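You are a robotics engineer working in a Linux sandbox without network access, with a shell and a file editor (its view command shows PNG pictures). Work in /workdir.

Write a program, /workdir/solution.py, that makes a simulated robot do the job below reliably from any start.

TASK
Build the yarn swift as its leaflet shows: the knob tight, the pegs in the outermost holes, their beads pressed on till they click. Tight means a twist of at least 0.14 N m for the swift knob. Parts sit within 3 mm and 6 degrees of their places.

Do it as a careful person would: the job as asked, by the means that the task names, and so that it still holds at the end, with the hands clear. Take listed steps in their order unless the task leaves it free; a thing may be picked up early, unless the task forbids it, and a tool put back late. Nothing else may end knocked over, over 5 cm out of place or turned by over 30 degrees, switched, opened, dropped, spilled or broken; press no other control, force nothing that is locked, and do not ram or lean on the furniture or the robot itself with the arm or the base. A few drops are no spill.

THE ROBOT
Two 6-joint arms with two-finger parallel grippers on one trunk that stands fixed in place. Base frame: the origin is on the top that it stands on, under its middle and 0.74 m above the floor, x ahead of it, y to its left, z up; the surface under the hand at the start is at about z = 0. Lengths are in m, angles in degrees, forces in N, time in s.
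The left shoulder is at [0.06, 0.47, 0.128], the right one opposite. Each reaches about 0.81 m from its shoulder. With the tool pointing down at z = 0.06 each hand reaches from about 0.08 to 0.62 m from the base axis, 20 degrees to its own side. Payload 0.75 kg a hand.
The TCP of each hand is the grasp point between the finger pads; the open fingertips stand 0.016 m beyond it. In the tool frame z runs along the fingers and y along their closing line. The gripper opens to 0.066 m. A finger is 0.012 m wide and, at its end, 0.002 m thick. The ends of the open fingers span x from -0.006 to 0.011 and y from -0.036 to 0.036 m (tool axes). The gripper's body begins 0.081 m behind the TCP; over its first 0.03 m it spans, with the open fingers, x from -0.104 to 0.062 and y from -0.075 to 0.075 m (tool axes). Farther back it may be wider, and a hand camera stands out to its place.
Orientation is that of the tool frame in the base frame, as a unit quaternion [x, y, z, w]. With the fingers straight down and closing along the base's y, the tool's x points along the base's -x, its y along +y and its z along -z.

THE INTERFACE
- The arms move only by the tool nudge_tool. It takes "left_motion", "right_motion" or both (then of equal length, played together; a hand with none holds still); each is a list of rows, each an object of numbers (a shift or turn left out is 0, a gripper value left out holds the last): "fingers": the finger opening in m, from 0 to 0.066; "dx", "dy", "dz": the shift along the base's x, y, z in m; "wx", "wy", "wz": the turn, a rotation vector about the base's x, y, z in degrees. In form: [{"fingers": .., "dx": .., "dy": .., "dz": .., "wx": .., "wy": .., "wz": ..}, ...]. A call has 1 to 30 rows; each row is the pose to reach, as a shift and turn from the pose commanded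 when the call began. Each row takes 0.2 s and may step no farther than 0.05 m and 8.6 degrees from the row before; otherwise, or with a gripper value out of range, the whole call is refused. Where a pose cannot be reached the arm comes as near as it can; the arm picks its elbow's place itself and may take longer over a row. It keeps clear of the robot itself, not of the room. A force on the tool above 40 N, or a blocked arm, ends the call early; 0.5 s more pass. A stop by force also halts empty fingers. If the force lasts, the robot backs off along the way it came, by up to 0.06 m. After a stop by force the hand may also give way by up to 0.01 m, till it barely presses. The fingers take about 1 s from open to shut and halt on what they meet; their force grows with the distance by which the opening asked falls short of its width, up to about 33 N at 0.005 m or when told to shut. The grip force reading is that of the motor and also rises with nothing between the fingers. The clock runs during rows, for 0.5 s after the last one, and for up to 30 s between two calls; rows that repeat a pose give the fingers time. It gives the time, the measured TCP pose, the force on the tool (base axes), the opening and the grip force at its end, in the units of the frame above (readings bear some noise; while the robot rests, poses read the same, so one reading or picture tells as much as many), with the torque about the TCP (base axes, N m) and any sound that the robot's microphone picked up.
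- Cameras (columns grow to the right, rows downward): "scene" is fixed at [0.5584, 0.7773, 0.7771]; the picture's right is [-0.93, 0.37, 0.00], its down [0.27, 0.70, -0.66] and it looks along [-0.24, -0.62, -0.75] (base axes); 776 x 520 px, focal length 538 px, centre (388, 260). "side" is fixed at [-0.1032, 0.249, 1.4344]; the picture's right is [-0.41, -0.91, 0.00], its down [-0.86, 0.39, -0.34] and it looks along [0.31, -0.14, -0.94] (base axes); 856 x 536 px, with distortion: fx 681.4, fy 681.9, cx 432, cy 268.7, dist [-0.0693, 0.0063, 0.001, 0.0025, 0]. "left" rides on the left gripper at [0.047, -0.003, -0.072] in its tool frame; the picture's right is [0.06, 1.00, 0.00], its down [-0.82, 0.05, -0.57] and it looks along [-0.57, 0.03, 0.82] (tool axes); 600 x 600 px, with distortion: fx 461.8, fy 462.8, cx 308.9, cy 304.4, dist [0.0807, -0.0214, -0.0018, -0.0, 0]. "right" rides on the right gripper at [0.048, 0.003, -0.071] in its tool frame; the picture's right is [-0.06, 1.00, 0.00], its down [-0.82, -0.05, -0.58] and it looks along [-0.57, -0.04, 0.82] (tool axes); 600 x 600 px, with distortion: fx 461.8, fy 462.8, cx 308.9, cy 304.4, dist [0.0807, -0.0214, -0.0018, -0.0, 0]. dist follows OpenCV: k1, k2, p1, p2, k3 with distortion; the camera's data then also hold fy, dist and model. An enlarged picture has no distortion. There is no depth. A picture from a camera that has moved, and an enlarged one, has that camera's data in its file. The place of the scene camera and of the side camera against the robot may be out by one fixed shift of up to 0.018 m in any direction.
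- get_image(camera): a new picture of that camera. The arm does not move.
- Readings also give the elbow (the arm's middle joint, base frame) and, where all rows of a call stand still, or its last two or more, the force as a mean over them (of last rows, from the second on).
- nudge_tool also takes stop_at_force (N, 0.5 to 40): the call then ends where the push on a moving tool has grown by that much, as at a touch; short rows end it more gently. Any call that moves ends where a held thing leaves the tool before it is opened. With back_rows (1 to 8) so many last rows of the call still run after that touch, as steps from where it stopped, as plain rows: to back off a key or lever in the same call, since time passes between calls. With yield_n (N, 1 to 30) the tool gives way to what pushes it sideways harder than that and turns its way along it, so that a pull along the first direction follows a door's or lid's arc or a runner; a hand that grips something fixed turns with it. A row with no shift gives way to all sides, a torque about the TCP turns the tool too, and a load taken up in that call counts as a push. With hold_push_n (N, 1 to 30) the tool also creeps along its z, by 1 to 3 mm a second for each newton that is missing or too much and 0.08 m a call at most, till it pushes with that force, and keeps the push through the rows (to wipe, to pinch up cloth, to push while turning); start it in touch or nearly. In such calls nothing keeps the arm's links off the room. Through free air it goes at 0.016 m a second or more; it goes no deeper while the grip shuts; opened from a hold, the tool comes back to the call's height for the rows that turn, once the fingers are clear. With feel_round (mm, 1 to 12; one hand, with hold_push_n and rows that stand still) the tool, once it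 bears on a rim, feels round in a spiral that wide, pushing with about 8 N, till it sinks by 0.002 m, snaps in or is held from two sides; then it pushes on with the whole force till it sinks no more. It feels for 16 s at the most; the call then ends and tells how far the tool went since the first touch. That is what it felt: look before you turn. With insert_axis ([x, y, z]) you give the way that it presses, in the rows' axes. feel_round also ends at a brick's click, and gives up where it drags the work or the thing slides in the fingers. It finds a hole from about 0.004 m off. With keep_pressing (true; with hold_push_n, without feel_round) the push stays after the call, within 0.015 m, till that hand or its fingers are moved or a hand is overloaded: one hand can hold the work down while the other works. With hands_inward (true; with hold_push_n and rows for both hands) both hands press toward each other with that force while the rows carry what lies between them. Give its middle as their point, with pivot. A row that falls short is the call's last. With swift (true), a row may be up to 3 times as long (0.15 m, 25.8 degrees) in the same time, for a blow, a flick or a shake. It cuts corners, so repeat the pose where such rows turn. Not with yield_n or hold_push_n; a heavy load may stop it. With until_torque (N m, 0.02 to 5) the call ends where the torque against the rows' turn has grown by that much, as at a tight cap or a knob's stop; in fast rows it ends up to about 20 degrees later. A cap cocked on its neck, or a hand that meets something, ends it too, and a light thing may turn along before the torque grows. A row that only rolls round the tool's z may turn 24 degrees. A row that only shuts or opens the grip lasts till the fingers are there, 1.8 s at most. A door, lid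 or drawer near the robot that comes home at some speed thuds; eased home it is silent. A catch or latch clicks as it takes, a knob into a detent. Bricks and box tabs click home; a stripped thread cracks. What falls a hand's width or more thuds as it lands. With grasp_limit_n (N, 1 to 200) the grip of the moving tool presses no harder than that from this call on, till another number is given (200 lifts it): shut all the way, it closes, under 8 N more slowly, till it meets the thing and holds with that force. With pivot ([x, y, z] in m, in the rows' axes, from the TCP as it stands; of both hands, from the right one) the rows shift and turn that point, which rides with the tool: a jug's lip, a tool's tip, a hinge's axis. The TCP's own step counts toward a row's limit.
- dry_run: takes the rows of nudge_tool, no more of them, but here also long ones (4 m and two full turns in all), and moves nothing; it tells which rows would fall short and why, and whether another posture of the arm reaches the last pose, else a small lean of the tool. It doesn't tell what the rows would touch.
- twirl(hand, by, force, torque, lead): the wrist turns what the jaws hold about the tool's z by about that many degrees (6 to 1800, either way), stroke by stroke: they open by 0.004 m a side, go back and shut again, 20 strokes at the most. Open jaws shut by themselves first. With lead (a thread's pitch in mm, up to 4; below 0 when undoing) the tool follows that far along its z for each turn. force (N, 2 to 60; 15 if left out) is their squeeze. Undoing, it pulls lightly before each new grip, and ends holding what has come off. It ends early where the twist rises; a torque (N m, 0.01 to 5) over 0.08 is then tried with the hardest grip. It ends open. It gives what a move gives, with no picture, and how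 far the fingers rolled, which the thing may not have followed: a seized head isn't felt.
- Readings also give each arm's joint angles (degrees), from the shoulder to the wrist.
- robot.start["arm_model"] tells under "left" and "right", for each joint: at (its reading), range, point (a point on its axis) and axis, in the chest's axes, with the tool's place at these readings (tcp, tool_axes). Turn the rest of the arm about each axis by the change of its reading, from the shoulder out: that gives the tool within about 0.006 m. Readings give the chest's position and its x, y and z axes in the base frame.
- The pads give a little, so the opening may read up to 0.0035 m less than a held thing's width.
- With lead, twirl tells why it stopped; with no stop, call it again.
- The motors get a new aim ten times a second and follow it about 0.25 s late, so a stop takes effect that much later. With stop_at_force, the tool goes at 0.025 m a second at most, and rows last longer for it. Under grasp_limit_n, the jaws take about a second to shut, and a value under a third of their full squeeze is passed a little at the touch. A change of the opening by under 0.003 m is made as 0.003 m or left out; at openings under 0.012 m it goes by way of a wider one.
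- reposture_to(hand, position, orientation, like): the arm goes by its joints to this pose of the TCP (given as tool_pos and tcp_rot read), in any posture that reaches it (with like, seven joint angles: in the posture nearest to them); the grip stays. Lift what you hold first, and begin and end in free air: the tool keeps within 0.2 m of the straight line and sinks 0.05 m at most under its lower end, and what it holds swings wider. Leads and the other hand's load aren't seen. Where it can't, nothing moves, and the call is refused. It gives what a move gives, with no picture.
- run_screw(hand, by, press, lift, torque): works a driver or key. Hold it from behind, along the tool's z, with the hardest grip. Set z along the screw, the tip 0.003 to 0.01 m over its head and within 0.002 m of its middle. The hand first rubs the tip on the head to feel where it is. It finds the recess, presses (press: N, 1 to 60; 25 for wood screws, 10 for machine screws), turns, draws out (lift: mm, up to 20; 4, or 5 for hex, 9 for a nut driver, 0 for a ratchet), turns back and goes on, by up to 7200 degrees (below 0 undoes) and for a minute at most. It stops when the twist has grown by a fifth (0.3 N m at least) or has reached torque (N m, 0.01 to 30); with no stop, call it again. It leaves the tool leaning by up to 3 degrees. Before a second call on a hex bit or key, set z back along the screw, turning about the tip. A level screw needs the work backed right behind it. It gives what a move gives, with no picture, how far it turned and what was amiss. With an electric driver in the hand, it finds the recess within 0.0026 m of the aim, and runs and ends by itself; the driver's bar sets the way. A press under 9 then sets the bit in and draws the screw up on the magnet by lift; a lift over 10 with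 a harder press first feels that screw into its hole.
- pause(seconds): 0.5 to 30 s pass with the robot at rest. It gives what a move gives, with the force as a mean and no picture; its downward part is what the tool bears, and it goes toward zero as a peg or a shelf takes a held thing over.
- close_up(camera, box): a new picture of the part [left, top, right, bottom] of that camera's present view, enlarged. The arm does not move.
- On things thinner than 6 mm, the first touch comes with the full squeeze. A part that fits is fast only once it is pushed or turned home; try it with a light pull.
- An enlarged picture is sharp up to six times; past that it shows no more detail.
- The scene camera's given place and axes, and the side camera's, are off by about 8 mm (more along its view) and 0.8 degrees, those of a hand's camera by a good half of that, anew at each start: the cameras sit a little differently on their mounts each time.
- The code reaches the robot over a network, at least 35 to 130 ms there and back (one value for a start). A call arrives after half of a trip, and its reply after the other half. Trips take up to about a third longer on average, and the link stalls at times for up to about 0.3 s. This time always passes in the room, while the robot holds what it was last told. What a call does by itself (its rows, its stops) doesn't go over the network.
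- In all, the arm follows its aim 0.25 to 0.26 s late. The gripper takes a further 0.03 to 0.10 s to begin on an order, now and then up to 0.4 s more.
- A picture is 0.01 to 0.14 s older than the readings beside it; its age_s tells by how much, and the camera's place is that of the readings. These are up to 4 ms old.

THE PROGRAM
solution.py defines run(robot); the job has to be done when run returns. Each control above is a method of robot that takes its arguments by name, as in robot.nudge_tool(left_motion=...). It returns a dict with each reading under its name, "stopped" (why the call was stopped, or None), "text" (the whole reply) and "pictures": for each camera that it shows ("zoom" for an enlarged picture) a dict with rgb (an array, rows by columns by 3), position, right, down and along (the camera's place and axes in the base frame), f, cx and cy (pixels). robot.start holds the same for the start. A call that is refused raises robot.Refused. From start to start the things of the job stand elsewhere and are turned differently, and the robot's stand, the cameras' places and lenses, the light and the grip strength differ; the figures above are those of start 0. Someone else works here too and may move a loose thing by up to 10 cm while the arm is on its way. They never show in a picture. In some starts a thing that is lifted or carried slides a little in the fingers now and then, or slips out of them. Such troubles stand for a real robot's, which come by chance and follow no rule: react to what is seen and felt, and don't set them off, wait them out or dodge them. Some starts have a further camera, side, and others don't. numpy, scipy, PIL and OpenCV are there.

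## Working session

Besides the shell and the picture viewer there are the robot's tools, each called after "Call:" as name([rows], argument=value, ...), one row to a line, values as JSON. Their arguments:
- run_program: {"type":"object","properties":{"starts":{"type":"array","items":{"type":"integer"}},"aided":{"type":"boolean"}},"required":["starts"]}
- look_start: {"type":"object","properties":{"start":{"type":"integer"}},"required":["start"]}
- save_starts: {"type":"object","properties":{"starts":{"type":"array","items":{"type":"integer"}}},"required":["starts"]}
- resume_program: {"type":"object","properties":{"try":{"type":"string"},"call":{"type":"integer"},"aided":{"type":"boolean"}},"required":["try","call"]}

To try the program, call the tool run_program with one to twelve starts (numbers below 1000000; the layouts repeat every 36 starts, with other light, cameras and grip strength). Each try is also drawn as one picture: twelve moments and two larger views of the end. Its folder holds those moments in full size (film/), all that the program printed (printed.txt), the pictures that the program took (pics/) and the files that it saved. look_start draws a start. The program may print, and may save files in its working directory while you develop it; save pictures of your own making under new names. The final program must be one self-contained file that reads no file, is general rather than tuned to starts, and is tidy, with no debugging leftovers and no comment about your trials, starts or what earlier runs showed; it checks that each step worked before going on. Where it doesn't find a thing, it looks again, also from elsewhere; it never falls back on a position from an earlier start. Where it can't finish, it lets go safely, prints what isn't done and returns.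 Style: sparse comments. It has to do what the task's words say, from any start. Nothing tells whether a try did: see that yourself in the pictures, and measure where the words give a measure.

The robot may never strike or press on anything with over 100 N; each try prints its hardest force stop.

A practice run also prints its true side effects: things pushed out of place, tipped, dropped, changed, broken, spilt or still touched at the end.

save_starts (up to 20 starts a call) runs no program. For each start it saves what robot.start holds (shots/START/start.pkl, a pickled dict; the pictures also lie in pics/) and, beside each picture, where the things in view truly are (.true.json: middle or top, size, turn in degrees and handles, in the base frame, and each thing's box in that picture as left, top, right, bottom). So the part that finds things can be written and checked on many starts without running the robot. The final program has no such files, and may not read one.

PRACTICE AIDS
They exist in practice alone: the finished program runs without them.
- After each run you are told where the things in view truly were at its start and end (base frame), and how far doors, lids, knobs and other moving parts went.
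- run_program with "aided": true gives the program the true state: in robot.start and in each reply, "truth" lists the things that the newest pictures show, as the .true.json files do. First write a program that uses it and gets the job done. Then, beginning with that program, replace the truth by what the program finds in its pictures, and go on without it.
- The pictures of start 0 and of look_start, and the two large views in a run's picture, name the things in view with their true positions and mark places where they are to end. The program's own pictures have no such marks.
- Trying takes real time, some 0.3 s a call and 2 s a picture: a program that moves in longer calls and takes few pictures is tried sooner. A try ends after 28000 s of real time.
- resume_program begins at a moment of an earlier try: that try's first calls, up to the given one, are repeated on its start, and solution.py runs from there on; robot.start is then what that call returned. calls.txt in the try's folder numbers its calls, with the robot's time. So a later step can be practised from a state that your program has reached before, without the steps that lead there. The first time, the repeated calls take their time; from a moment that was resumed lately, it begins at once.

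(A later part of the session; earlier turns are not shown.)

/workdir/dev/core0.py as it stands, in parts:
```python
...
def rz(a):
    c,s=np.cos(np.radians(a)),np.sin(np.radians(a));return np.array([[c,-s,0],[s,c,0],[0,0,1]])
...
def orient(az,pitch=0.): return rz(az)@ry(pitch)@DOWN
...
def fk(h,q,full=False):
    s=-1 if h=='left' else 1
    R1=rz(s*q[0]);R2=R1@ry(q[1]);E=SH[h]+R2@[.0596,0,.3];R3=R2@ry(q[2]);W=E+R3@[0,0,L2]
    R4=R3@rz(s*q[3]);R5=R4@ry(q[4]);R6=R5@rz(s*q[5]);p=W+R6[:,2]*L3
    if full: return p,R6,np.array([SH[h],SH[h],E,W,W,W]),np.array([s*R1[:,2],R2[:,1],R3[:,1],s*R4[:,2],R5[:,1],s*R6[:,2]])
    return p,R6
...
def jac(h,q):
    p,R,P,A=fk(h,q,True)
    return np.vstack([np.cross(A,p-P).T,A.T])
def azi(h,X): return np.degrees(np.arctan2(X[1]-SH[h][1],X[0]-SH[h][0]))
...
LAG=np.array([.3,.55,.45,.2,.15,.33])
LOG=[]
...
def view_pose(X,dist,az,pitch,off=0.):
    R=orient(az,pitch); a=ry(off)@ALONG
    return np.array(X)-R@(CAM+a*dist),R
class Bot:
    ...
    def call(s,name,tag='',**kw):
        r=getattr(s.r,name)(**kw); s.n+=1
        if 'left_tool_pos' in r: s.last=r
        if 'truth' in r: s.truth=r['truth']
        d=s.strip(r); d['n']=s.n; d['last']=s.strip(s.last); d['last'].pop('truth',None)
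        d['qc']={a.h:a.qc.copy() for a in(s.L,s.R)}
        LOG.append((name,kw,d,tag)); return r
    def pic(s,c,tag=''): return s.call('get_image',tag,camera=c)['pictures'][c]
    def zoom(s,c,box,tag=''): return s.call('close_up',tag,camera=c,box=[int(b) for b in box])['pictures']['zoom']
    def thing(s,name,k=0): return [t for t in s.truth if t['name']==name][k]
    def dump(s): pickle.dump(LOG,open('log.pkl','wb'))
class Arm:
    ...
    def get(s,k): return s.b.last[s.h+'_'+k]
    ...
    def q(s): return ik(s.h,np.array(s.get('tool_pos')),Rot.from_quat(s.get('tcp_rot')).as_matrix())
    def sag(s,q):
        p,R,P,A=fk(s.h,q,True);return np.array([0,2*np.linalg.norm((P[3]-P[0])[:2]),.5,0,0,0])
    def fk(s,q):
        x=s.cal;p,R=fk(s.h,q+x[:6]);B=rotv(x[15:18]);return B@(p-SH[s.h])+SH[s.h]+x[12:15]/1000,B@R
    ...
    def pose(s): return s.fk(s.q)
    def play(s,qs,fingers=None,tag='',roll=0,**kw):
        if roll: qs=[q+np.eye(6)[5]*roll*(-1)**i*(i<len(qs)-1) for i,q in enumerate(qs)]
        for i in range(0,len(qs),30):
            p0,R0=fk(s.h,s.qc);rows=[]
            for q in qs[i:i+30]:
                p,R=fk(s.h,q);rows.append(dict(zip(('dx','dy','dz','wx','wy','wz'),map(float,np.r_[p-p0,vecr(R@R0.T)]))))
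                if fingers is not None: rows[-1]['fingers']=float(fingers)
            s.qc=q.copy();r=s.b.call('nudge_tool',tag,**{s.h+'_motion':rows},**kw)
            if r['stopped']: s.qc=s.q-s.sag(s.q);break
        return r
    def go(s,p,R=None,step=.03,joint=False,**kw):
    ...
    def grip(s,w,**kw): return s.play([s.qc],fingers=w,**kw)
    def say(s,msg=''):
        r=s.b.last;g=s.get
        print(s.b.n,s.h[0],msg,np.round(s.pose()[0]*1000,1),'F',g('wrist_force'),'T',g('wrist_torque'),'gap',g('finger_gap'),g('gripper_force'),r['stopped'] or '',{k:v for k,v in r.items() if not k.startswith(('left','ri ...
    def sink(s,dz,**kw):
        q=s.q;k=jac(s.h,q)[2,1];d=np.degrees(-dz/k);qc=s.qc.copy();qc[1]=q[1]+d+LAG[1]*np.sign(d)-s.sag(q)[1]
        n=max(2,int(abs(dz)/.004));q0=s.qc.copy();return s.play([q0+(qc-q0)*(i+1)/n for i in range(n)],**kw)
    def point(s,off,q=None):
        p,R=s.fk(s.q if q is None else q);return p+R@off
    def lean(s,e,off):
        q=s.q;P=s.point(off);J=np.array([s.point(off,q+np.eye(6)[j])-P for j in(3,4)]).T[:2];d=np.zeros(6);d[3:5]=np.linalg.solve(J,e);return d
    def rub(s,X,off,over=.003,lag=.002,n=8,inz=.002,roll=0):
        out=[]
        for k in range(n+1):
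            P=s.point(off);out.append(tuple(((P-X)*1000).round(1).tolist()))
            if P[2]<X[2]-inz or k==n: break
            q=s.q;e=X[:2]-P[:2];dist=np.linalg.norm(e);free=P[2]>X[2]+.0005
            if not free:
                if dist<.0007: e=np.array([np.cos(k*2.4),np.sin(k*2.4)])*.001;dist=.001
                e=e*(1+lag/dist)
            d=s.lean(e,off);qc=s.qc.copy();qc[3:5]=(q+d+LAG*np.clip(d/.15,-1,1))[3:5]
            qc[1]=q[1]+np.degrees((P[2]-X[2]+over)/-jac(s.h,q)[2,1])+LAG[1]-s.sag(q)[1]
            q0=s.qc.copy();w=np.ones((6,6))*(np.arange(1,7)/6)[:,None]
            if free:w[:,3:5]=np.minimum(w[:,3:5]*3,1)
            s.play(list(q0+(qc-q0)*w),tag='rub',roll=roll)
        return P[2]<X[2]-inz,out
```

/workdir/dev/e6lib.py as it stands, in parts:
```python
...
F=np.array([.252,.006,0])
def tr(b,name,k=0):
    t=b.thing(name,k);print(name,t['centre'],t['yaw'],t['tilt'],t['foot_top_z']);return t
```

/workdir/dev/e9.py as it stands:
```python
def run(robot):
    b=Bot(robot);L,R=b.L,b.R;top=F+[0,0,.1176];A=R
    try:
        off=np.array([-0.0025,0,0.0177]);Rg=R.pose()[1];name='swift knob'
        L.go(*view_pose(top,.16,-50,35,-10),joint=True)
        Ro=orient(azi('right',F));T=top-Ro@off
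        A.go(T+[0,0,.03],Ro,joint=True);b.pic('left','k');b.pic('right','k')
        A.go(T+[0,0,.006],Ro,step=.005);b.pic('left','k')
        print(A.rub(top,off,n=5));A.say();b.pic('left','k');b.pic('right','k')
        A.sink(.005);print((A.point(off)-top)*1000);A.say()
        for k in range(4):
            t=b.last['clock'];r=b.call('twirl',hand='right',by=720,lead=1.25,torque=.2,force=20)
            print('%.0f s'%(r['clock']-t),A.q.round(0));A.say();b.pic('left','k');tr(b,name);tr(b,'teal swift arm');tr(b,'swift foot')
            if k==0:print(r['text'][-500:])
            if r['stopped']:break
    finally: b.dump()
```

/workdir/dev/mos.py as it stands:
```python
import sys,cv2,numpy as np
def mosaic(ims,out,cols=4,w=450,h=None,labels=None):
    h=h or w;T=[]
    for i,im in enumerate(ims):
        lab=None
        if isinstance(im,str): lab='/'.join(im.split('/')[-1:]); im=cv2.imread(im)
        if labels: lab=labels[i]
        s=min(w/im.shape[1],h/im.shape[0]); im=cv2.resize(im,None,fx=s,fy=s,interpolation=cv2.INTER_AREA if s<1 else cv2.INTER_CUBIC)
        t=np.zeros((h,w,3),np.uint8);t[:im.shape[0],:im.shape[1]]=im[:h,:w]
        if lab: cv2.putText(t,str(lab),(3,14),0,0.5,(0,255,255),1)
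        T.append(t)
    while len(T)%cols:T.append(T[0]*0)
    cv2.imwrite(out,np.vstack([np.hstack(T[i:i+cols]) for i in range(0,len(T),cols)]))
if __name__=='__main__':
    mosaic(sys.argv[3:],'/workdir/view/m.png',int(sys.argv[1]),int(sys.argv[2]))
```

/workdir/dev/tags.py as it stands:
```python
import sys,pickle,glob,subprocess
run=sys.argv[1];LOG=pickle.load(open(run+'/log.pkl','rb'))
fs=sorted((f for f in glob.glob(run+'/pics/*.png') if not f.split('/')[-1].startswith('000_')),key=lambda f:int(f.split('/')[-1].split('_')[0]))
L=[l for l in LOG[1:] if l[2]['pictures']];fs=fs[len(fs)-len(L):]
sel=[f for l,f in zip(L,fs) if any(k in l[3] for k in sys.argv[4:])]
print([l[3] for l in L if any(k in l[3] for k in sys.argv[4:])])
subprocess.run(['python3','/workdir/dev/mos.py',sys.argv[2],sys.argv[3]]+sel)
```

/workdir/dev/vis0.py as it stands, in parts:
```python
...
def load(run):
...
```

View /workdir/view/m.png

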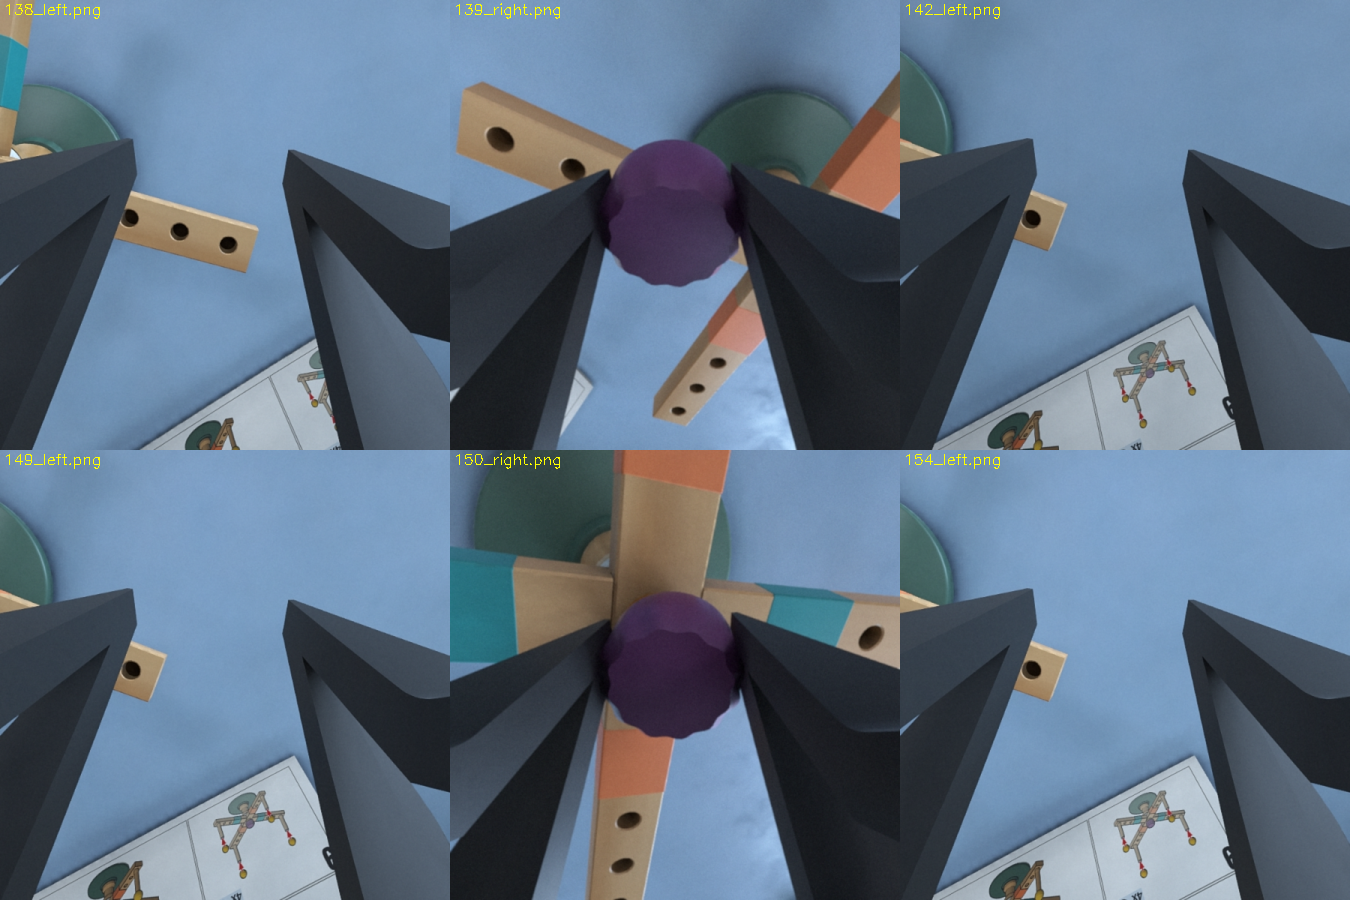

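```bash
cd /workdir; python3 - <<'EOF'
s=open('dev/e9.py').read()
s=s.replace("        L.go(*view_pose(top,.16,-50,35,-10),joint=True)\n","        L.go(*view_pose(top,.30,-62,35,-10),joint=True);box=[180,130,420,370]\n").replace("b.pic('left','k')","b.zoom('left',box,'k')")
open('dev/e9.py','w').write(s)
EOF
cat dev/core0.py dev/e6lib.py dev/e9.py > solution.py
```

```text
(no output)
```

Call:
resume_program(try="013_start1", call=113, aided=true)

```text
start 1: the program ran to its end; ended at 161 s after 16 calls; force stops 0; side effects: swift foot is still touched; picture: runs/015_start1/film.png
truly, at the start (base frame, m): swift foot middle [0.252, 0.006, 0.059], turned 89.0 degrees; turned column middle [0.406, -0.078, 0.025], turned -20.0 degrees; bearing ring middle [0.288, -0.284, 0.005], turned 8.0 degrees; brass collar middle [0.253, -0.229, 0.005], turned 179.0 degrees; teal swift arm middle [0.296, 0.134, 0.008], turned 180.0 degrees; orange swift arm middle [0.153, 0.296, 0.008], turned -20.0 degrees; swift peg middle [0.412, -0.211, 0.054], turned -90.0 degrees; swift peg middle [0.412, -0.261, 0.054], turned -90.0 degrees; swift peg middle [0.412, -0.311, 0.054], turned -90.0 degrees; swift peg middle [0.412, -0.361, 0.054], turned -90.0 degrees; swift knob middle [0.257, -0.133, 0.01], turned -53.0 degrees; peg bead middle [0.267, -0.345, 0.012], turned -6.0 degrees; peg bead middle [0.58, -0.272, 0.012], turned -42.0 degrees; peg bead middle [0.148, -0.345, 0.012], turned 131.0 degrees; peg bead middle [0.314, -0.221, 0.012], turned -97.0 degrees; black two-by-two sloped brick middle [0.348, 0.491, 0.012], turned 89.0 degrees
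truly, at the end (base frame, m): swift foot middle [0.252, 0.006, 0.059], turned 89.0 degrees; turned column middle [0.252, 0.006, 0.047], turned -4.0 degrees; brass collar middle [0.252, 0.006, 0.102], turned -162.0 degrees; teal swift arm middle [0.252, 0.006, 0.089], turned 135.0 degrees; orange swift arm middle [0.252, 0.006, 0.089], turned -135.0 degrees; swift peg middle [0.412, -0.211, 0.054], turned -90.0 degrees; swift peg middle [0.412, -0.261, 0.054], turned -90.0 degrees; swift peg middle [0.412, -0.311, 0.054], turned -90.0 degrees; swift peg middle [0.412, -0.361, 0.054], turned -90.0 degrees; swift knob middle [-0.03, -0.344, 0.016], turned -11.0 degrees; peg bead middle [0.267, -0.345, 0.012], turned -6.0 degrees; peg bead middle [0.58, -0.272, 0.012], turned -42.0 degrees; peg bead middle [0.148, -0.345, 0.012], turned 131.0 degrees; peg bead middle [0.314, -0.221, 0.012], turned -97.0 degrees; yarn swift leaflet middle [0.599, -0.017, 0.133], turned -86.0 degrees; peg holder middle [0.412, -0.286, 0.01], turned -90.0 degrees
(np.False_, [(-1.4, 1.4, 10.3), (2.2, -2.3, 1.3), (2.4, -1.0, 0.1), (-0.2, 1.4, -0.1), (2.1, -2.5, 0.6), (1.9, -0.7, 0.1)])
11 r  [252.7   3.3 135.4] F [0.6, 0.6, 3.9] T [-0.16, -0.01, -0.02] gap 0.0313 33.0  
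[ 1.9836 -0.3483 -0.04  ]
14 r  [252.8   3.6 135.3] F [3.9, 8.7, 9.4] T [-0.25, 0.06, 0.02] gap 0.0313 33.5  
22 s [ 69.  34.  59.  -3.  87. 117.]
15 r  [253.6   3.9 132.6] F [1.0, 2.7, 1.0] T [-0.05, -0.12, -0.01] gap 0.0071 19.9 the grip shut on nothing {'heard': 'thud', 'fingers rolled': 150.0, 'strokes': 2}
swift knob [-0.03, -0.344, 0.016] -11.0 90 [-0.005, 0.037]
teal swift arm [0.252, 0.006, 0.089] 135.0 0 [0.081, 0.097]
swift foot [0.252, 0.006, 0.059] 89.0 0 [0.0, 0.118]
2, 0.133]
right_tcp_rot: [0.402, 0.915, 0.009, 0.024]
right_wrist_force: [1.0, 2.7, 1.0]
right_mean force: [3.07, 7.47, 2.6]
right_wrist_torque: [-0.05, -0.12, -0.01]
right_finger_gap: 0.0071
right_gripper_force: 19.9
right_joint angles: [69.3, 33.5, 0.0, 58.9, -2.8, 86.7, 116.8]
right_elbow: [0.136, -0.2691, 0.3449]
chest position: [-0.0, 0.0002, 0.1282]
chest axes: [[1.0, 0.0, 0.0], [0.0, 1.0, 0.0], [0.0, 0.0, 1.0]]
heard: thud
fingers rolled: 150.0
strokes: 2
stopped: the grip shut on nothing
```

```bash
cd /workdir; python3 dev/tags.py runs/015_start1 4 360 k
```

```text
['k', 'k', 'k', 'k', 'k', 'k']
```

View /workdir/view/m.png

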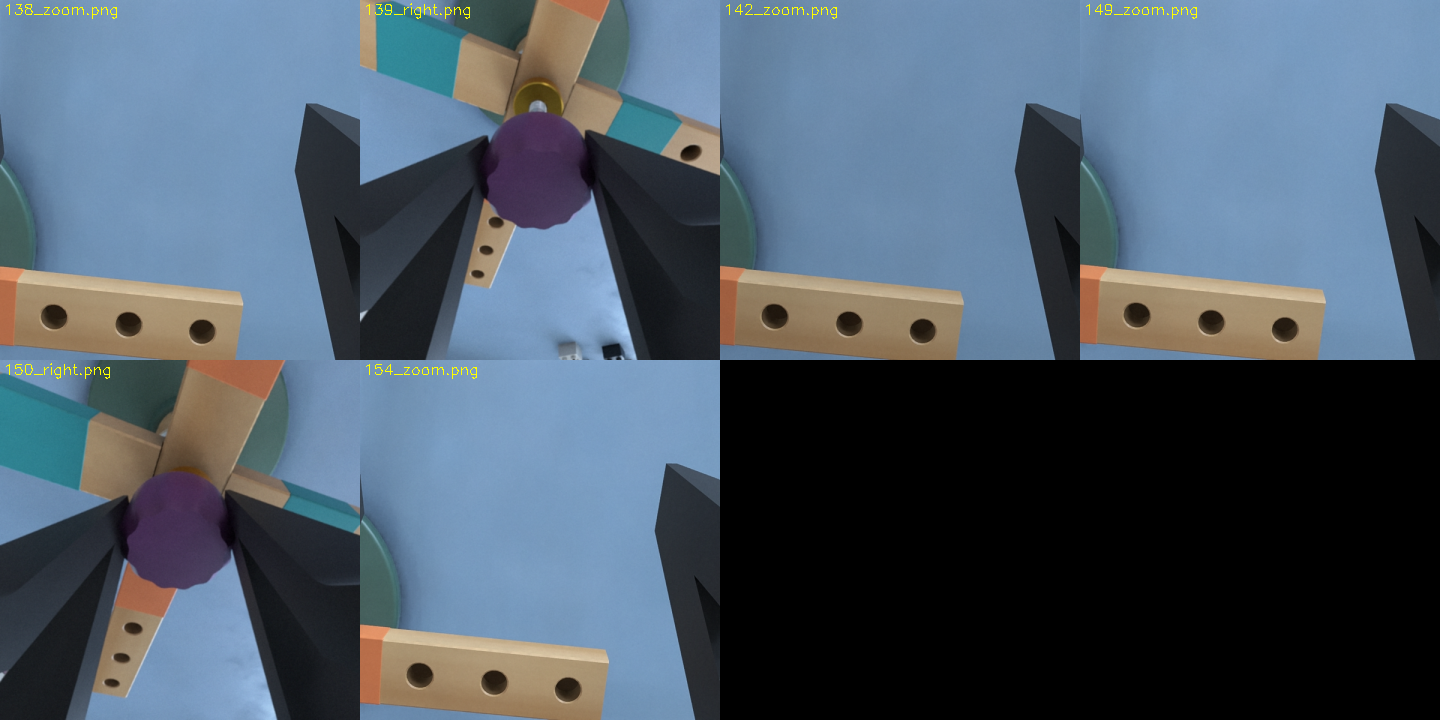

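```bash
cd /workdir; cat >> dev/e6lib.py <<'EOF'
def inhand(A,name,half,n=3):
    b=A.b;o=[];p0,R0=A.pose()
    for k in range(n):
        if k:A.go(p0+[.0033*k,-.0041*k,.003*k],R0)
        b.pic(A.h,name+' inhand');p,R=A.pose();t=min((t for t in b.truth if t['name']==name),key=lambda t:np.linalg.norm(t['centre']-p))
        o.append(R.T@(np.array(t['centre'])-[0,0,half]-p))
    print(name,'inhand',(np.array(o)*1000).round(1).tolist(),'tilt',t['tilt']);return np.mean(o,0)
EOF
cat > dev/e9.py <<'EOF'
def run(robot):
    b=Bot(robot);L,R=b.L,b.R;top=F+[0,0,.1176];A=R
    try:
        name='swift knob';off=inhand(A,name,.01)
        Ro=orient(azi('right',F));T=top-Ro@off
        A.go(T+[0,0,.03],Ro,joint=True)
        A.go(T+[0,0,.006],Ro,step=.005)
        ok,out=A.rub(top,off,n=10,inz=.001);print(ok,out);A.say();b.pic('right','k')
        A.sink(.005);print((A.point(off)-top)*1000);A.say()
        if not ok:return
        for k in range(4):
            t=b.last['clock'];r=b.call('twirl',hand='right',by=720,lead=1.25,torque=.2,force=20)
            print('%.0f s'%(r['clock']-t),A.q.round(0));A.say();b.pic('right','k');tr(b,name);tr(b,'teal swift arm');tr(b,'swift foot')
            if r['stopped']:break
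    finally: b.dump()
EOF
cat dev/core0.py dev/e6lib.py dev/e9.py > solution.py
```

```text
(no output)
```

Call:
resume_program(try="013_start1", call=113, aided=true)

```text
start 1: the program ran to its end; ended at 146 s after 19 calls; force stops 0; side effects: swift knob is still touched; picture: runs/016_start1/film.png
truly, at the start (base frame, m): swift foot middle [0.252, 0.006, 0.059], turned 89.0 degrees; turned column middle [0.406, -0.078, 0.025], turned -20.0 degrees; bearing ring middle [0.288, -0.284, 0.005], turned 8.0 degrees; brass collar middle [0.253, -0.229, 0.005], turned 179.0 degrees; teal swift arm middle [0.296, 0.134, 0.008], turned 180.0 degrees; orange swift arm middle [0.153, 0.296, 0.008], turned -20.0 degrees; swift peg middle [0.412, -0.211, 0.054], turned -90.0 degrees; swift peg middle [0.412, -0.261, 0.054], turned -90.0 degrees; swift peg middle [0.412, -0.311, 0.054], turned -90.0 degrees; swift peg middle [0.412, -0.361, 0.054], turned -90.0 degrees; swift knob middle [0.257, -0.133, 0.01], turned -53.0 degrees; peg bead middle [0.267, -0.345, 0.012], turned -6.0 degrees; peg bead middle [0.58, -0.272, 0.012], turned -42.0 degrees; peg bead middle [0.148, -0.345, 0.012], turned 131.0 degrees; peg bead middle [0.314, -0.221, 0.012], turned -97.0 degrees; black two-by-two sloped brick middle [0.348, 0.491, 0.012], turned 89.0 degrees
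truly, at the end (base frame, m): swift foot middle [0.252, 0.006, 0.059], turned 89.0 degrees; turned column middle [0.252, 0.006, 0.047], turned -4.0 degrees; bearing ring middle [0.252, 0.006, 0.077], turned 23.0 degrees; brass collar middle [0.252, 0.006, 0.102], turned -162.0 degrees; teal swift arm middle [0.252, 0.006, 0.089], turned 135.0 degrees; orange swift arm middle [0.252, 0.006, 0.089], turned -135.0 degrees; swift peg middle [0.412, -0.211, 0.054], turned -90.0 degrees; swift peg middle [0.412, -0.261, 0.054], turned -90.0 degrees; swift peg middle [0.412, -0.311, 0.054], turned -90.0 degrees; swift peg middle [0.412, -0.361, 0.054], turned -90.0 degrees; swift knob middle [0.254, 0.006, 0.128], turned -77.0 degrees; peg bead middle [0.267, -0.345, 0.012], turned -6.0 degrees; peg bead middle [0.58, -0.272, 0.012], turned -42.0 degrees; peg bead middle [0.148, -0.345, 0.012], turned 131.0 degrees; peg bead middle [0.314, -0.221, 0.012], turned -97.0 degrees; white two-by-two brick middle [0.416, 0.455, 0.012], turned 87.0 degrees
swift knob inhand [[-2.4, 0.3, 17.3], [-2.2, 0.7, 17.2], [-1.4, 0.7, 17.4]] tilt 0
False [(-0.8, 1.5, 12.0), (2.9, -2.8, 1.8), (2.4, -0.5, 0.7), (2.5, -0.4, 0.7), (2.0, -0.7, 0.7), (1.9, -1.0, 0.7), (2.0, -0.2, 0.7), (1.9, -0.2, 0.6), (1.9, -0.2, 0.6), (1.9, -0.2, 0.6), (1.9, -0.2, 0.6)]
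17 r  [253.5   3.9 135.6] F [-0.7, 1.1, 2.8] T [-0.06, -0.06, -0.03] gap 0.0313 33.0  
[ 2.0297 -0.1982  0.6499]
19 r  [253.6   3.9 135.6] F [0.9, 2.9, 4.0] T [-0.17, 0.02, -0.07] gap 0.0313 32.7
```

```bash
cd /workdir; python3 - <<'EOF'
s=open('dev/core0.py').read()
s=s.replace("if r['stopped']: s.qc=s.q-s.sag(s.q);break","if r['stopped']: s.qc=s.q;break")
a=s.index("    def rub(")
s=s[:a]+'''    def sync(s):
        q=s.q;q=q-s.sag(q);p,R=fk(s.h,q);s.b.call('reposture_to',hand=s.h,position=p.tolist(),orientation=Rot.from_matrix(R).as_quat().tolist());s.qc=q
    def rub(s,X,off,over=.003,n=8,inz=.002,roll=0):
        out=[];lag=.0015;last=None
        for k in range(n+1):
            P=s.point(off);out.append(tuple(((P-X)*1000).round(1).tolist()))
            if P[2]<X[2]-inz or k==n: break
            q=s.q;e=X[:2]-P[:2];dist=np.linalg.norm(e);free=P[2]>X[2]+.002
            if last is not None:
                went=(P-last[0])[:2]@last[1]/(last[1]@last[1]);lag=np.clip(lag+(.001 if went<.4 else -.0007 if went>1.6 else 0),.0005,.005)
            if free: e=e*.5;last=None
            else:
                if dist<.0007: e=np.array([np.cos(k*2.4),np.sin(k*2.4)])*.001;dist=.001
                last=P,e;e=e*(1+lag/dist)
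            d=s.lean(e,off);qc=s.qc.copy();qc[3:5]=(s.qc+d if free else q+d+LAG*np.clip(d/.15,-1,1))[3:5]
            qc[1]=q[1]+np.degrees((P[2]-X[2]+over)/-jac(s.h,q)[2,1])+LAG[1]-s.sag(q)[1]
            q0=s.qc.copy();w=np.ones((6,6))*(np.arange(1,7)/6)[:,None]
            if free:w[:,3:5]=np.minimum(w[:,3:5]*3,1)
            s.play(list(q0+(qc-q0)*w),tag='rub',roll=roll)
        return P[2]<X[2]-inz,out
'''
open('dev/core0.py','w').write(s)
s=open('dev/e9.py').read()
s=s.replace("name='swift knob';","A.sync();name='swift knob';")
open('dev/e9.py','w').write(s)
EOF
cat dev/core0.py dev/e6lib.py dev/e9.py > solution.py
```

```text
(no output)
```

Call:
resume_program(try="013_start1", call=113, aided=true)

```text
start 1: the program ran to its end; ended at 161 s after 13 calls; force stops 0; side effects: swift knob is still touched; picture: runs/017_start1/film.png
truly, at the start (base frame, m): swift foot middle [0.252, 0.006, 0.059], turned 89.0 degrees; turned column middle [0.406, -0.078, 0.025], turned -20.0 degrees; bearing ring middle [0.288, -0.284, 0.005], turned 8.0 degrees; brass collar middle [0.253, -0.229, 0.005], turned 179.0 degrees; teal swift arm middle [0.296, 0.134, 0.008], turned 180.0 degrees; orange swift arm middle [0.153, 0.296, 0.008], turned -20.0 degrees; swift peg middle [0.412, -0.211, 0.054], turned -90.0 degrees; swift peg middle [0.412, -0.261, 0.054], turned -90.0 degrees; swift peg middle [0.412, -0.311, 0.054], turned -90.0 degrees; swift peg middle [0.412, -0.361, 0.054], turned -90.0 degrees; swift knob middle [0.257, -0.133, 0.01], turned -53.0 degrees; peg bead middle [0.267, -0.345, 0.012], turned -6.0 degrees; peg bead middle [0.58, -0.272, 0.012], turned -42.0 degrees; peg bead middle [0.148, -0.345, 0.012], turned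 131.0 degrees; peg bead middle [0.314, -0.221, 0.012], turned -97.0 degrees; black two-by-two sloped brick middle [0.348, 0.491, 0.012], turned 89.0 degrees
truly, at the end (base frame, m): swift foot middle [0.252, 0.006, 0.059], turned 89.0 degrees; turned column middle [0.251, 0.006, 0.047], turned -4.0 degrees; bearing ring middle [0.252, 0.006, 0.077], turned 23.0 degrees; brass collar middle [0.252, 0.006, 0.102], turned -162.0 degrees; teal swift arm middle [0.252, 0.006, 0.089], turned 135.0 degrees; orange swift arm middle [0.252, 0.006, 0.089], turned -135.0 degrees; swift peg middle [0.412, -0.211, 0.054], turned -90.0 degrees; swift peg middle [0.412, -0.261, 0.054], turned -90.0 degrees; swift peg middle [0.412, -0.311, 0.054], turned -90.0 degrees; swift peg middle [0.412, -0.361, 0.054], turned -90.0 degrees; swift knob middle [0.252, 0.006, 0.124], turned 136.0 degrees; peg bead middle [0.267, -0.345, 0.012], turned -6.0 degrees; peg bead middle [0.58, -0.272, 0.012], turned -42.0 degrees; peg bead middle [0.148, -0.345, 0.012], turned 131.0 degrees; peg bead middle [0.314, -0.221, 0.012], turned -97.0 degrees; white two-by-two brick middle [0.416, 0.455, 0.012], turned 87.0 degrees
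swift knob inhand [[-1.8, 0.9, 17.6], [-2.2, 0.7, 17.6], [-2.0, -0.1, 17.2]] tilt 1
True [(-0.5, 0.1, 6.4), (-0.4, 0.4, -3.1)]
9 r  [251.4   4.5 132. ] F [-1.1, -5.1, 4.8] T [0.15, -0.01, 0.09] gap 0.0313 33.5  
[-0.4214  0.3818 -3.1358]
11 r  [251.4   4.5 132. ] F [-0.7, -6.3, 3.9] T [0.15, 0.02, 0.13] gap 0.0313 32.5  
30 s [ 69.  35.  56.  -2.  90. 175.]
12 r  [252.    6.1 132.6] F [-3.6, -10.1, 0.3] T [0.15, -0.16, 0.06] gap 0.0323 17.4 the arm has no room for the strokes {'fingers rolled': 153.0, 'strokes': 5}
swift knob [0.252, 0.006, 0.124] 136.0 0 [0.114, 0.134]
teal swift arm [0.252, 0.006, 0.089] 135.0 0 [0.081, 0.097]
swift foot [0.252, 0.006, 0.059] 89.0 0 [0.0, 0.118]
```

```bash
cd /workdir; cat > dev/e10.py <<'EOF'
def run(robot):
    b=Bot(robot);L,R=b.L,b.R;top=F+[0,0,.1176];A=R;name='swift knob'
    try:
        A.qc=pickle.loads(QC)['right'];E6=np.eye(6)[5];turned=0
        def roll(a,step=20,**kw):
            n=int(np.ceil(abs(a)/step));q=A.qc.copy();return A.play([q+E6*a*(i+1)/n for i in range(n)],**kw)
        for k in range(14):
            while A.q[5]<150:
                q0=A.q[5];r=roll(min(160-q0,110),12,until_torque=.12);turned+=A.q[5]-q0
                print(k,'%.0f q6 %.1f'%(turned,A.q[5]),(A.pose()[0]*1000).round(1),A.get('wrist_torque'),A.get('wrist_force')[2],A.get('finger_gap'),(r['stopped'] or '')[:90],r.get('heard',''))
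                if r['stopped']:break
            b.pic('right','k');t=tr(b,name)
            if r['stopped']:break
            A.grip(.046);A.go([F[0]-.0002,F[1]-.0004,t['foot_top_z'][0]+.0195],orient(azi('right',F)-A.q[5]*1)if 0 else None)
            roll(-160-A.q[5],23);A.grip(0,grasp_limit_n=18)
        print('call',b.n);tr(b,'swift foot');tr(b,'teal swift arm')
    finally: b.dump()
EOF
cat > dev/mk.py <<'EOF'
import sys,pickle
run,call=sys.argv[1],int(sys.argv[2]);LOG=pickle.load(open('/workdir/runs/%s/log.pkl'%run,'rb'))
qc=[d['qc'] for n,k,d,t in LOG[1:] if d['n']==call][0]
src=''.join(open('/workdir/dev/'+f).read() for f in sys.argv[3:])
src=src.replace("pickle.loads(QC)",'{'+','.join('%r:np.array(%r)'%(k,v.tolist()) for k,v in qc.items())+'}')
open('/workdir/solution.py','w').write(src)
EOF
python3 dev/mk.py 017_start1 11 core0.py e6lib.py e10.py; tail -n 4 runs/017_start1/calls.txt
```

```text
123 129.9 s get_image
124 130.8 s nudge_tool
125 160.8 s twirl
126 160.8 s get_image
```

Call:
resume_program(try="017_start1", call=124, aided=true)

```text
start 1: the program ran to its end; ended at 308 s after 90 calls; force stops 0; side effects: swift knob is still touched; picture: runs/018_start1/film.png
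truly, at the start (base frame, m): swift foot middle [0.252, 0.006, 0.059], turned 89.0 degrees; turned column middle [0.406, -0.078, 0.025], turned -20.0 degrees; bearing ring middle [0.288, -0.284, 0.005], turned 8.0 degrees; brass collar middle [0.253, -0.229, 0.005], turned 179.0 degrees; teal swift arm middle [0.296, 0.134, 0.008], turned 180.0 degrees; orange swift arm middle [0.153, 0.296, 0.008], turned -20.0 degrees; swift peg middle [0.412, -0.211, 0.054], turned -90.0 degrees; swift peg middle [0.412, -0.261, 0.054], turned -90.0 degrees; swift peg middle [0.412, -0.311, 0.054], turned -90.0 degrees; swift peg middle [0.412, -0.361, 0.054], turned -90.0 degrees; swift knob middle [0.257, -0.133, 0.01], turned -53.0 degrees; peg bead middle [0.267, -0.345, 0.012], turned -6.0 degrees; peg bead middle [0.58, -0.272, 0.012], turned -42.0 degrees; peg bead middle [0.148, -0.345, 0.012], turned 131.0 degrees; peg bead middle [0.314, -0.221, 0.012], turned -97.0 degrees; black two-by-two sloped brick middle [0.348, 0.491, 0.012], turned 89.0 degrees
truly, at the end (base frame, m): swift foot middle [0.256, 0.0, 0.059], turned 77.0 degrees; turned column middle [0.256, 0.001, 0.047], turned -15.0 degrees; brass collar middle [0.256, 0.001, 0.102], turned -172.0 degrees; teal swift arm middle [0.256, 0.0, 0.089], turned 124.0 degrees; orange swift arm middle [0.256, 0.0, 0.089], turned -146.0 degrees; swift peg middle [0.412, -0.211, 0.054], turned -90.0 degrees; swift peg middle [0.412, -0.261, 0.054], turned -90.0 degrees; swift peg middle [0.412, -0.311, 0.054], turned -90.0 degrees; swift peg middle [0.412, -0.361, 0.054], turned -90.0 degrees; swift knob middle [0.256, 0.0, 0.117], turned -88.0 degrees; peg bead middle [0.267, -0.345, 0.012], turned -6.0 degrees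; peg bead middle [0.58, -0.272, 0.012], turned -42.0 degrees; peg bead middle [0.148, -0.345, 0.012], turned 131.0 degrees; peg bead middle [0.314, -0.221, 0.012], turned -97.0 degrees; white two-by-two brick middle [0.416, 0.455, 0.012], turned 87.0 degrees; black two-by-two sloped brick middle [0.348, 0.491, 0.012], turned 89.0 degrees
[0.112, 0.132]
3 910 q6 -50.3 [257.3  -0.5 129.4] [-0.12, 0.09, 0.17] 0.2 0.032  
3 1020 q6 59.4 [255.7   4.  129.1] [-0.16, 0.16, 0.11] 6.9 0.032  
3 1121 q6 160.4 [261.3   3.3 128.2] [-0.11, 0.09, 0.2] -1.2 0.0316  
swift knob [0.26, -0.002, 0.12] -107.0 0 [0.11, 0.131]
4 1230 q6 -50.2 [260.5  -1.4 127. ] [-0.26, 0.04, 0.14] 1.2 0.0316  
4 1340 q6 59.9 [261.   -1.4 127. ] [0.24, -0.02, 0.16] 0.1 0.0316  
4 1440 q6 159.9 [260.1  -2.  127. ] [-0.04, 0.14, 0.16] 0.0 0.0316  
swift knob [0.26, -0.002, 0.12] 123.0 0 [0.11, 0.13]
5 1549 q6 -50.0 [260.8  -2.  128.6] [0.02, -0.08, 0.15] 0.8 0.0316  
5 1659 q6 59.7 [260.    0.1 128.1] [-0.18, 0.05, 0.12] 2.9 0.0316  
5 1759 q6 160.1 [260.3   0.1 127.2] [0.0, 0.19, 0.17] -0.1 0.0316  
swift knob [0.26, -0.001, 0.12] -21.0 0 [0.11, 0.13]
6 1868 q6 -50.2 [261.2  -1.6 128.8] [0.08, -0.08, 0.17] 0.1 0.032  
6 1978 q6 59.5 [259.3   0.8 129.2] [-0.06, 0.14, 0.11] 0.3 0.032  
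6 2079 q6 160.4 [260.4   0.9 128.1] [-0.23, 0.28, 0.14] 3.3 0.0316  
swift knob [0.26, -0.001, 0.119] -165.0 0 [0.109, 0.129]
7 2188 q6 -50.1 [259.4   0.8 126.4] [-0.2, 0.25, 0.13] 0.1 0.0316  
7 2298 q6 59.7 [261.   -0.4 126.1] [0.22, -0.1, 0.12] -0.7 0.0316  
7 2398 q6 160.2 [259.4  -1.8 126.2] [0.01, 0.05, 0.14] 0.3 0.0316  
swift knob [0.259, -0.001, 0.119] 51.0 0 [0.109, 0.129]
8 2507 q6 -50.2 [260.8  -2.  128.1] [-0.03, -0.06, 0.14] 0.6 0.032  
8 2618 q6 59.9 [258.6   0.7 127.8] [-0.05, 0.09, 0.13] 2.8 0.032  
8 2717 q6 159.8 [259.9   1.2 126.8] [0.15, 0.14, 0.15] -0.6 0.0316  
swift knob [0.259, -0.001, 0.118] -92.0 0 [0.108, 0.128]
9 2827 q6 -50.1 [258.7  -1.9 124.4] [0.02, -0.04, 0.17] 0.7 0.0316  
9 2937 q6 59.9 [257.8  -0.9 125.4] [-0.02, -0.04, 0.16] 0.0 0.0316  
9 3036 q6 159.7 [258.1  -0.4 125.2] [-0.22, 0.31, 0.11] 1.1 0.0316  
swift knob [0.258, -0.002, 0.118] 123.0 0 [0.108, 0.128]
10 3145 q6 -50.5 [260.6  -2.7 127.6] [-0.23, 0.06, 0.18] 7.1 0.032  
10 3256 q6 59.8 [256.5   1.  126.8] [-0.01, 0.15, 0.1] 8.1 0.032  
10 3356 q6 159.8 [258.4   3.2 125.6] [-0.17, 0.25, 0.12] 3.2 0.0316  
swift knob [0.258, -0.001, 0.117] -18.0 0 [0.107, 0.127]
11 3465 q6 -50.5 [258.7  -0.7 125.8] [0.03, -0.19, 0.14] 0.0 0.032  
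11 3535 q6 20.2 [255.1  -0.9 126.1] [0.17, -0.06, -0.18] 0.2 0.0326 stopped in row 7 (right hand): the torque grew by the amount asked; the commanded pose is  
swift knob [0.256, 0.0, 0.117] -88.0 0 [0.107, 0.127]
call 90
swift foot [0.256, 0.0, 0.059] 77.0 0 [0.0, 0.118]
teal swift arm [0.256, 0.0, 0.089] 124.0 0 [0.081, 0.097]
```

```bash
cd /workdir; head -n 13 runs/018_start1/printed.txt | cut -c1-150; python3 dev/tags.py runs/018_start1 6 260 k
```

```text
0 109 q6 108.8 [250.8   7.1 131.1] [0.01, 0.24, 0.14] 6.6 0.0313  
0 161 q6 160.3 [251.9   7.4 130.9] [-0.12, 0.42, 0.15] 10.1 0.0313  
swift knob [0.252, 0.006, 0.124] 123.0 0 [0.114, 0.134]
1 270 q6 -50.9 [252.9   4.8 131.9] [0.14, -0.05, 0.14] -0.7 0.032  
1 380 q6 59.2 [251.    5.8 131.6] [-0.01, 0.19, 0.13] 4.9 0.032  
1 481 q6 160.0 [252.1   7.1 131.2] [-0.08, 0.24, 0.16] 5.0 0.0316  
swift knob [0.252, 0.006, 0.123] 161.0 0 [0.113, 0.133]
2 590 q6 -50.7 [252.8   4.8 129.9] [-0.06, -0.05, 0.17] -1.3 0.0323  
2 700 q6 59.5 [257.3   1.5 129.6] [0.27, -0.06, 0.16] 2.6 0.032  
2 801 q6 160.1 [254.8  -0.9 129.7] [0.08, 0.11, 0.18] -0.6 0.032  
swift knob [0.254, 0.001, 0.122] -165.0 0 [0.112, 0.132]
3 910 q6 -50.3 [257.3  -0.5 129.4] [-0.12, 0.09, 0.17] 0.2 0.032  
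3 1020 q6 59.4 [255.7   4.  129.1] [-0.16, 0.16, 0.11] 6.9 0.032  
['k', 'k', 'k', 'k', 'k', 'k', 'k', 'k', 'k', 'k', 'k', 'k']
```

View /workdir/view/m.png

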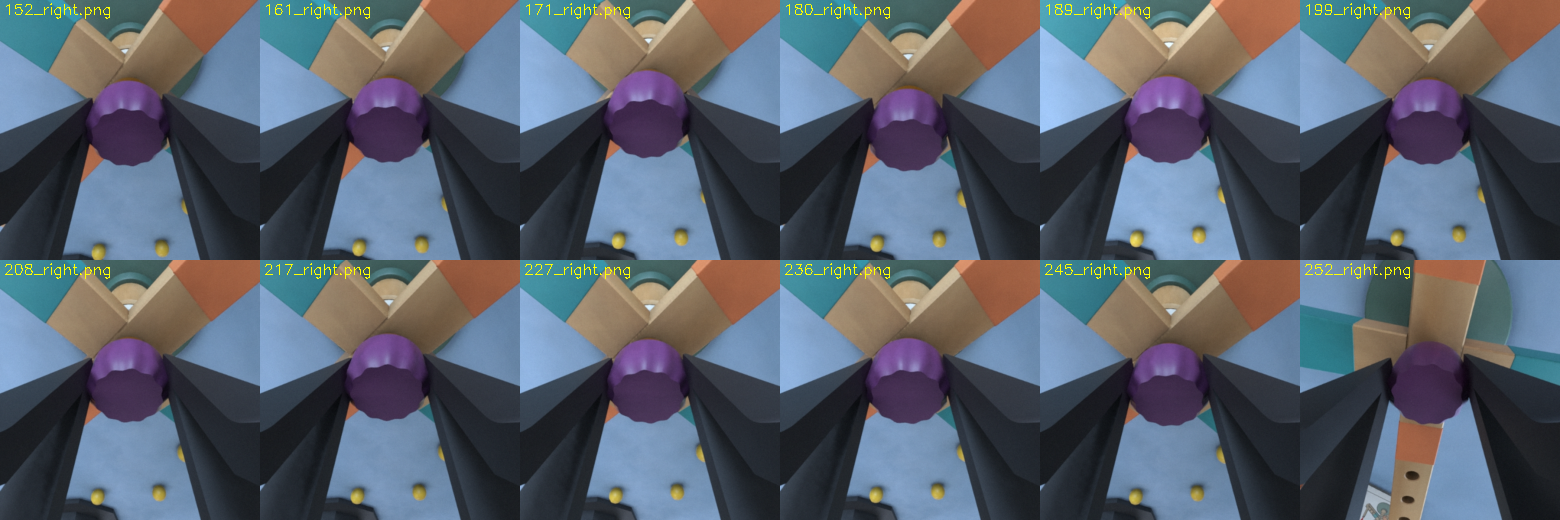

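```bash
cd /workdir; cat > dev/e11.py <<'EOF'
def run(robot):
    b=Bot(robot);L,R=b.L,b.R;A=R;name='swift knob';E6=np.eye(6)[5]
    try:
        A.qc=A.q
        def roll(a,step=20,**kw):
            n=int(np.ceil(abs(a)/step));q=A.qc.copy();return A.play([q+E6*a*(i+1)/n for i in range(n)],**kw)
        def yaws():
            b.pic('scene');print([(n[:8],b.thing(n)['yaw'],b.thing(n)['centre']) for n in('swift knob','swift foot','teal swift arm')])
        A.grip(0,grasp_limit_n=200)
        for dz in(0,.016):
            if dz:A.sink(dz)
            out=[]
            for k in range(8):
                roll(2,1);out.append('%.1f/%.2f/%.2f'%(A.q[5],A.qc[5]-A.q[5],A.get('wrist_torque')[2]))
            print('Fz',A.get('wrist_force')[2],*out);yaws()
        A.grip(.06);A.go(A.pose()[0]*[1,1,0]+[0,0,.17],orient(60));A.sync();b.pic('right','k');yaws()
        f=b.thing('swift foot');C=np.array(f['centre'])*[1,1,0];a=b.thing('teal swift arm')['yaw']+180
        A.grip(0);P=lambda a,z:C+rz(a)@[.135,0,0]+[0,0,z]
        A.go(P(a-14,.17),orient(60));A.go(P(a-14,.10),orient(60));A.say()
        for k in range(4): A.go(P(a-8+k*6,.10),orient(60),step=.005);A.say();yaws()
        A.go(P(a,.10),orient(60));A.go(P(a,.18),orient(60));A.grip(.04);print(b.n)
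    finally: b.dump()
EOF
cat dev/core0.py dev/e6lib.py dev/e11.py > solution.py; tail -n 2 runs/018_start1/calls.txt
```

```text
213 307.4 s nudge_tool
214 307.5 s get_image
```

Call:
resume_program(try="018_start1", call=214, aided=true)

```text
start 1: the program ran to its end; ended at 343 s after 39 calls; force stops 0; side effects: none; picture: runs/019_start1/film.png
truly, at the start (base frame, m): swift foot middle [0.252, 0.006, 0.059], turned 89.0 degrees; turned column middle [0.406, -0.078, 0.025], turned -20.0 degrees; bearing ring middle [0.288, -0.284, 0.005], turned 8.0 degrees; brass collar middle [0.253, -0.229, 0.005], turned 179.0 degrees; teal swift arm middle [0.296, 0.134, 0.008], turned 180.0 degrees; orange swift arm middle [0.153, 0.296, 0.008], turned -20.0 degrees; swift peg middle [0.412, -0.211, 0.054], turned -90.0 degrees; swift peg middle [0.412, -0.261, 0.054], turned -90.0 degrees; swift peg middle [0.412, -0.311, 0.054], turned -90.0 degrees; swift peg middle [0.412, -0.361, 0.054], turned -90.0 degrees; swift knob middle [0.257, -0.133, 0.01], turned -53.0 degrees; peg bead middle [0.267, -0.345, 0.012], turned -6.0 degrees; peg bead middle [0.58, -0.272, 0.012], turned -42.0 degrees; peg bead middle [0.148, -0.345, 0.012], turned 131.0 degrees; peg bead middle [0.314, -0.221, 0.012], turned -97.0 degrees; black two-by-two sloped brick middle [0.348, 0.491, 0.012], turned 89.0 degrees
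truly, at the end (base frame, m): swift foot middle [0.253, 0.003, 0.059], turned 71.0 degrees; turned column middle [0.253, 0.003, 0.047], turned -21.0 degrees; bearing ring middle [0.253, 0.003, 0.077], turned 13.0 degrees; teal swift arm middle [0.253, 0.002, 0.089], turned 138.0 degrees; orange swift arm middle [0.253, 0.002, 0.089], turned -134.0 degrees; swift peg middle [0.412, -0.211, 0.054], turned -90.0 degrees; swift peg middle [0.412, -0.261, 0.054], turned -90.0 degrees; swift peg middle [0.412, -0.311, 0.054], turned -90.0 degrees; swift peg middle [0.412, -0.361, 0.054], turned -90.0 degrees; swift knob middle [0.253, 0.003, 0.117], turned -94.0 degrees; peg bead middle [0.267, -0.345, 0.012], turned -6.0 degrees; peg bead middle [0.58, -0.272, 0.012], turned -42.0 degrees; peg bead middle [0.148, -0.345, 0.012], turned 131.0 degrees; peg bead middle [0.314, -0.221, 0.012], turned -97.0 degrees; peg holder middle [0.412, -0.286, 0.01], turned -90.0 degrees; white two-by-two brick middle [0.416, 0.455, 0.012], turned 87.0 degrees
Fz 0.4 20.4/1.84/0.55 22.4/1.79/0.72 24.3/1.93/0.76 26.1/2.13/0.74 29.0/1.21/0.40 30.9/1.32/0.46 32.3/1.92/0.73 34.5/1.68/0.48
[('swift kn', -91.0, [0.255, 0.001, 0.117]), ('swift fo', 75.0, [0.255, 0.001, 0.059]), ('teal swi', 122.0, [0.255, 0.001, 0.089])]
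Fz 10.8 37.1/1.11/0.39 38.7/1.51/0.41 40.8/1.36/0.42 42.7/1.49/0.48 44.8/1.37/0.51 46.8/1.36/0.53 48.6/1.63/0.63 50.6/1.60/0.48
[('swift kn', -94.0, [0.253, 0.003, 0.117]), ('swift fo', 71.0, [0.253, 0.003, 0.059]), ('teal swi', 119.0, [0.252, 0.003, 0.089])]
[('swift kn', -94.0, [0.253, 0.003, 0.117]), ('swift fo', 71.0, [0.253, 0.003, 0.059]), ('teal swi', 118.0, [0.252, 0.003, 0.089])]
28 r  [ 286.6 -126.9  101.1] F [0.2, 1.9, 3.9] T [-0.12, -0.03, -0.01] gap 0.0 23.2  
29 r  [ 299.9 -123.4  100.6] F [-6.3, -7.0, -1.5] T [0.09, -0.11, -0.07] gap 0.0 23.5  
[('swift kn', -94.0, [0.253, 0.003, 0.117]), ('swift fo', 71.0, [0.253, 0.003, 0.059]), ('teal swi', 120.0, [0.253, 0.003, 0.089])]
31 r  [ 313.1 -117.3  100.2] F [-6.5, -6.9, -0.4] T [0.04, -0.15, -0.1] gap 0.0 23.1  
[('swift kn', -94.0, [0.253, 0.003, 0.117]), ('swift fo', 71.0, [0.253, 0.003, 0.059]), ('teal swi', 126.0, [0.253, 0.003, 0.089])]
33 r  [ 324.7 -111.2   98.6] F [-3.7, -4.6, -0.2] T [-0.05, 0.07, -0.13] gap 0.0 23.7  
[('swift kn', -94.0, [0.253, 0.003, 0.117]), ('swift fo', 71.0, [0.253, 0.003, 0.059]), ('teal swi', 132.0, [0.253, 0.002, 0.089])]
35 r  [ 336.1 -103.1   99.3] F [-5.9, -8.9, -0.4] T [0.05, -0.14, -0.04] gap 0.0 23.3  
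[('swift kn', -94.0, [0.253, 0.003, 0.117]), ('swift fo', 71.0, [0.253, 0.003, 0.059]), ('teal swi', 138.0, [0.253, 0.002, 0.089])]
39
```

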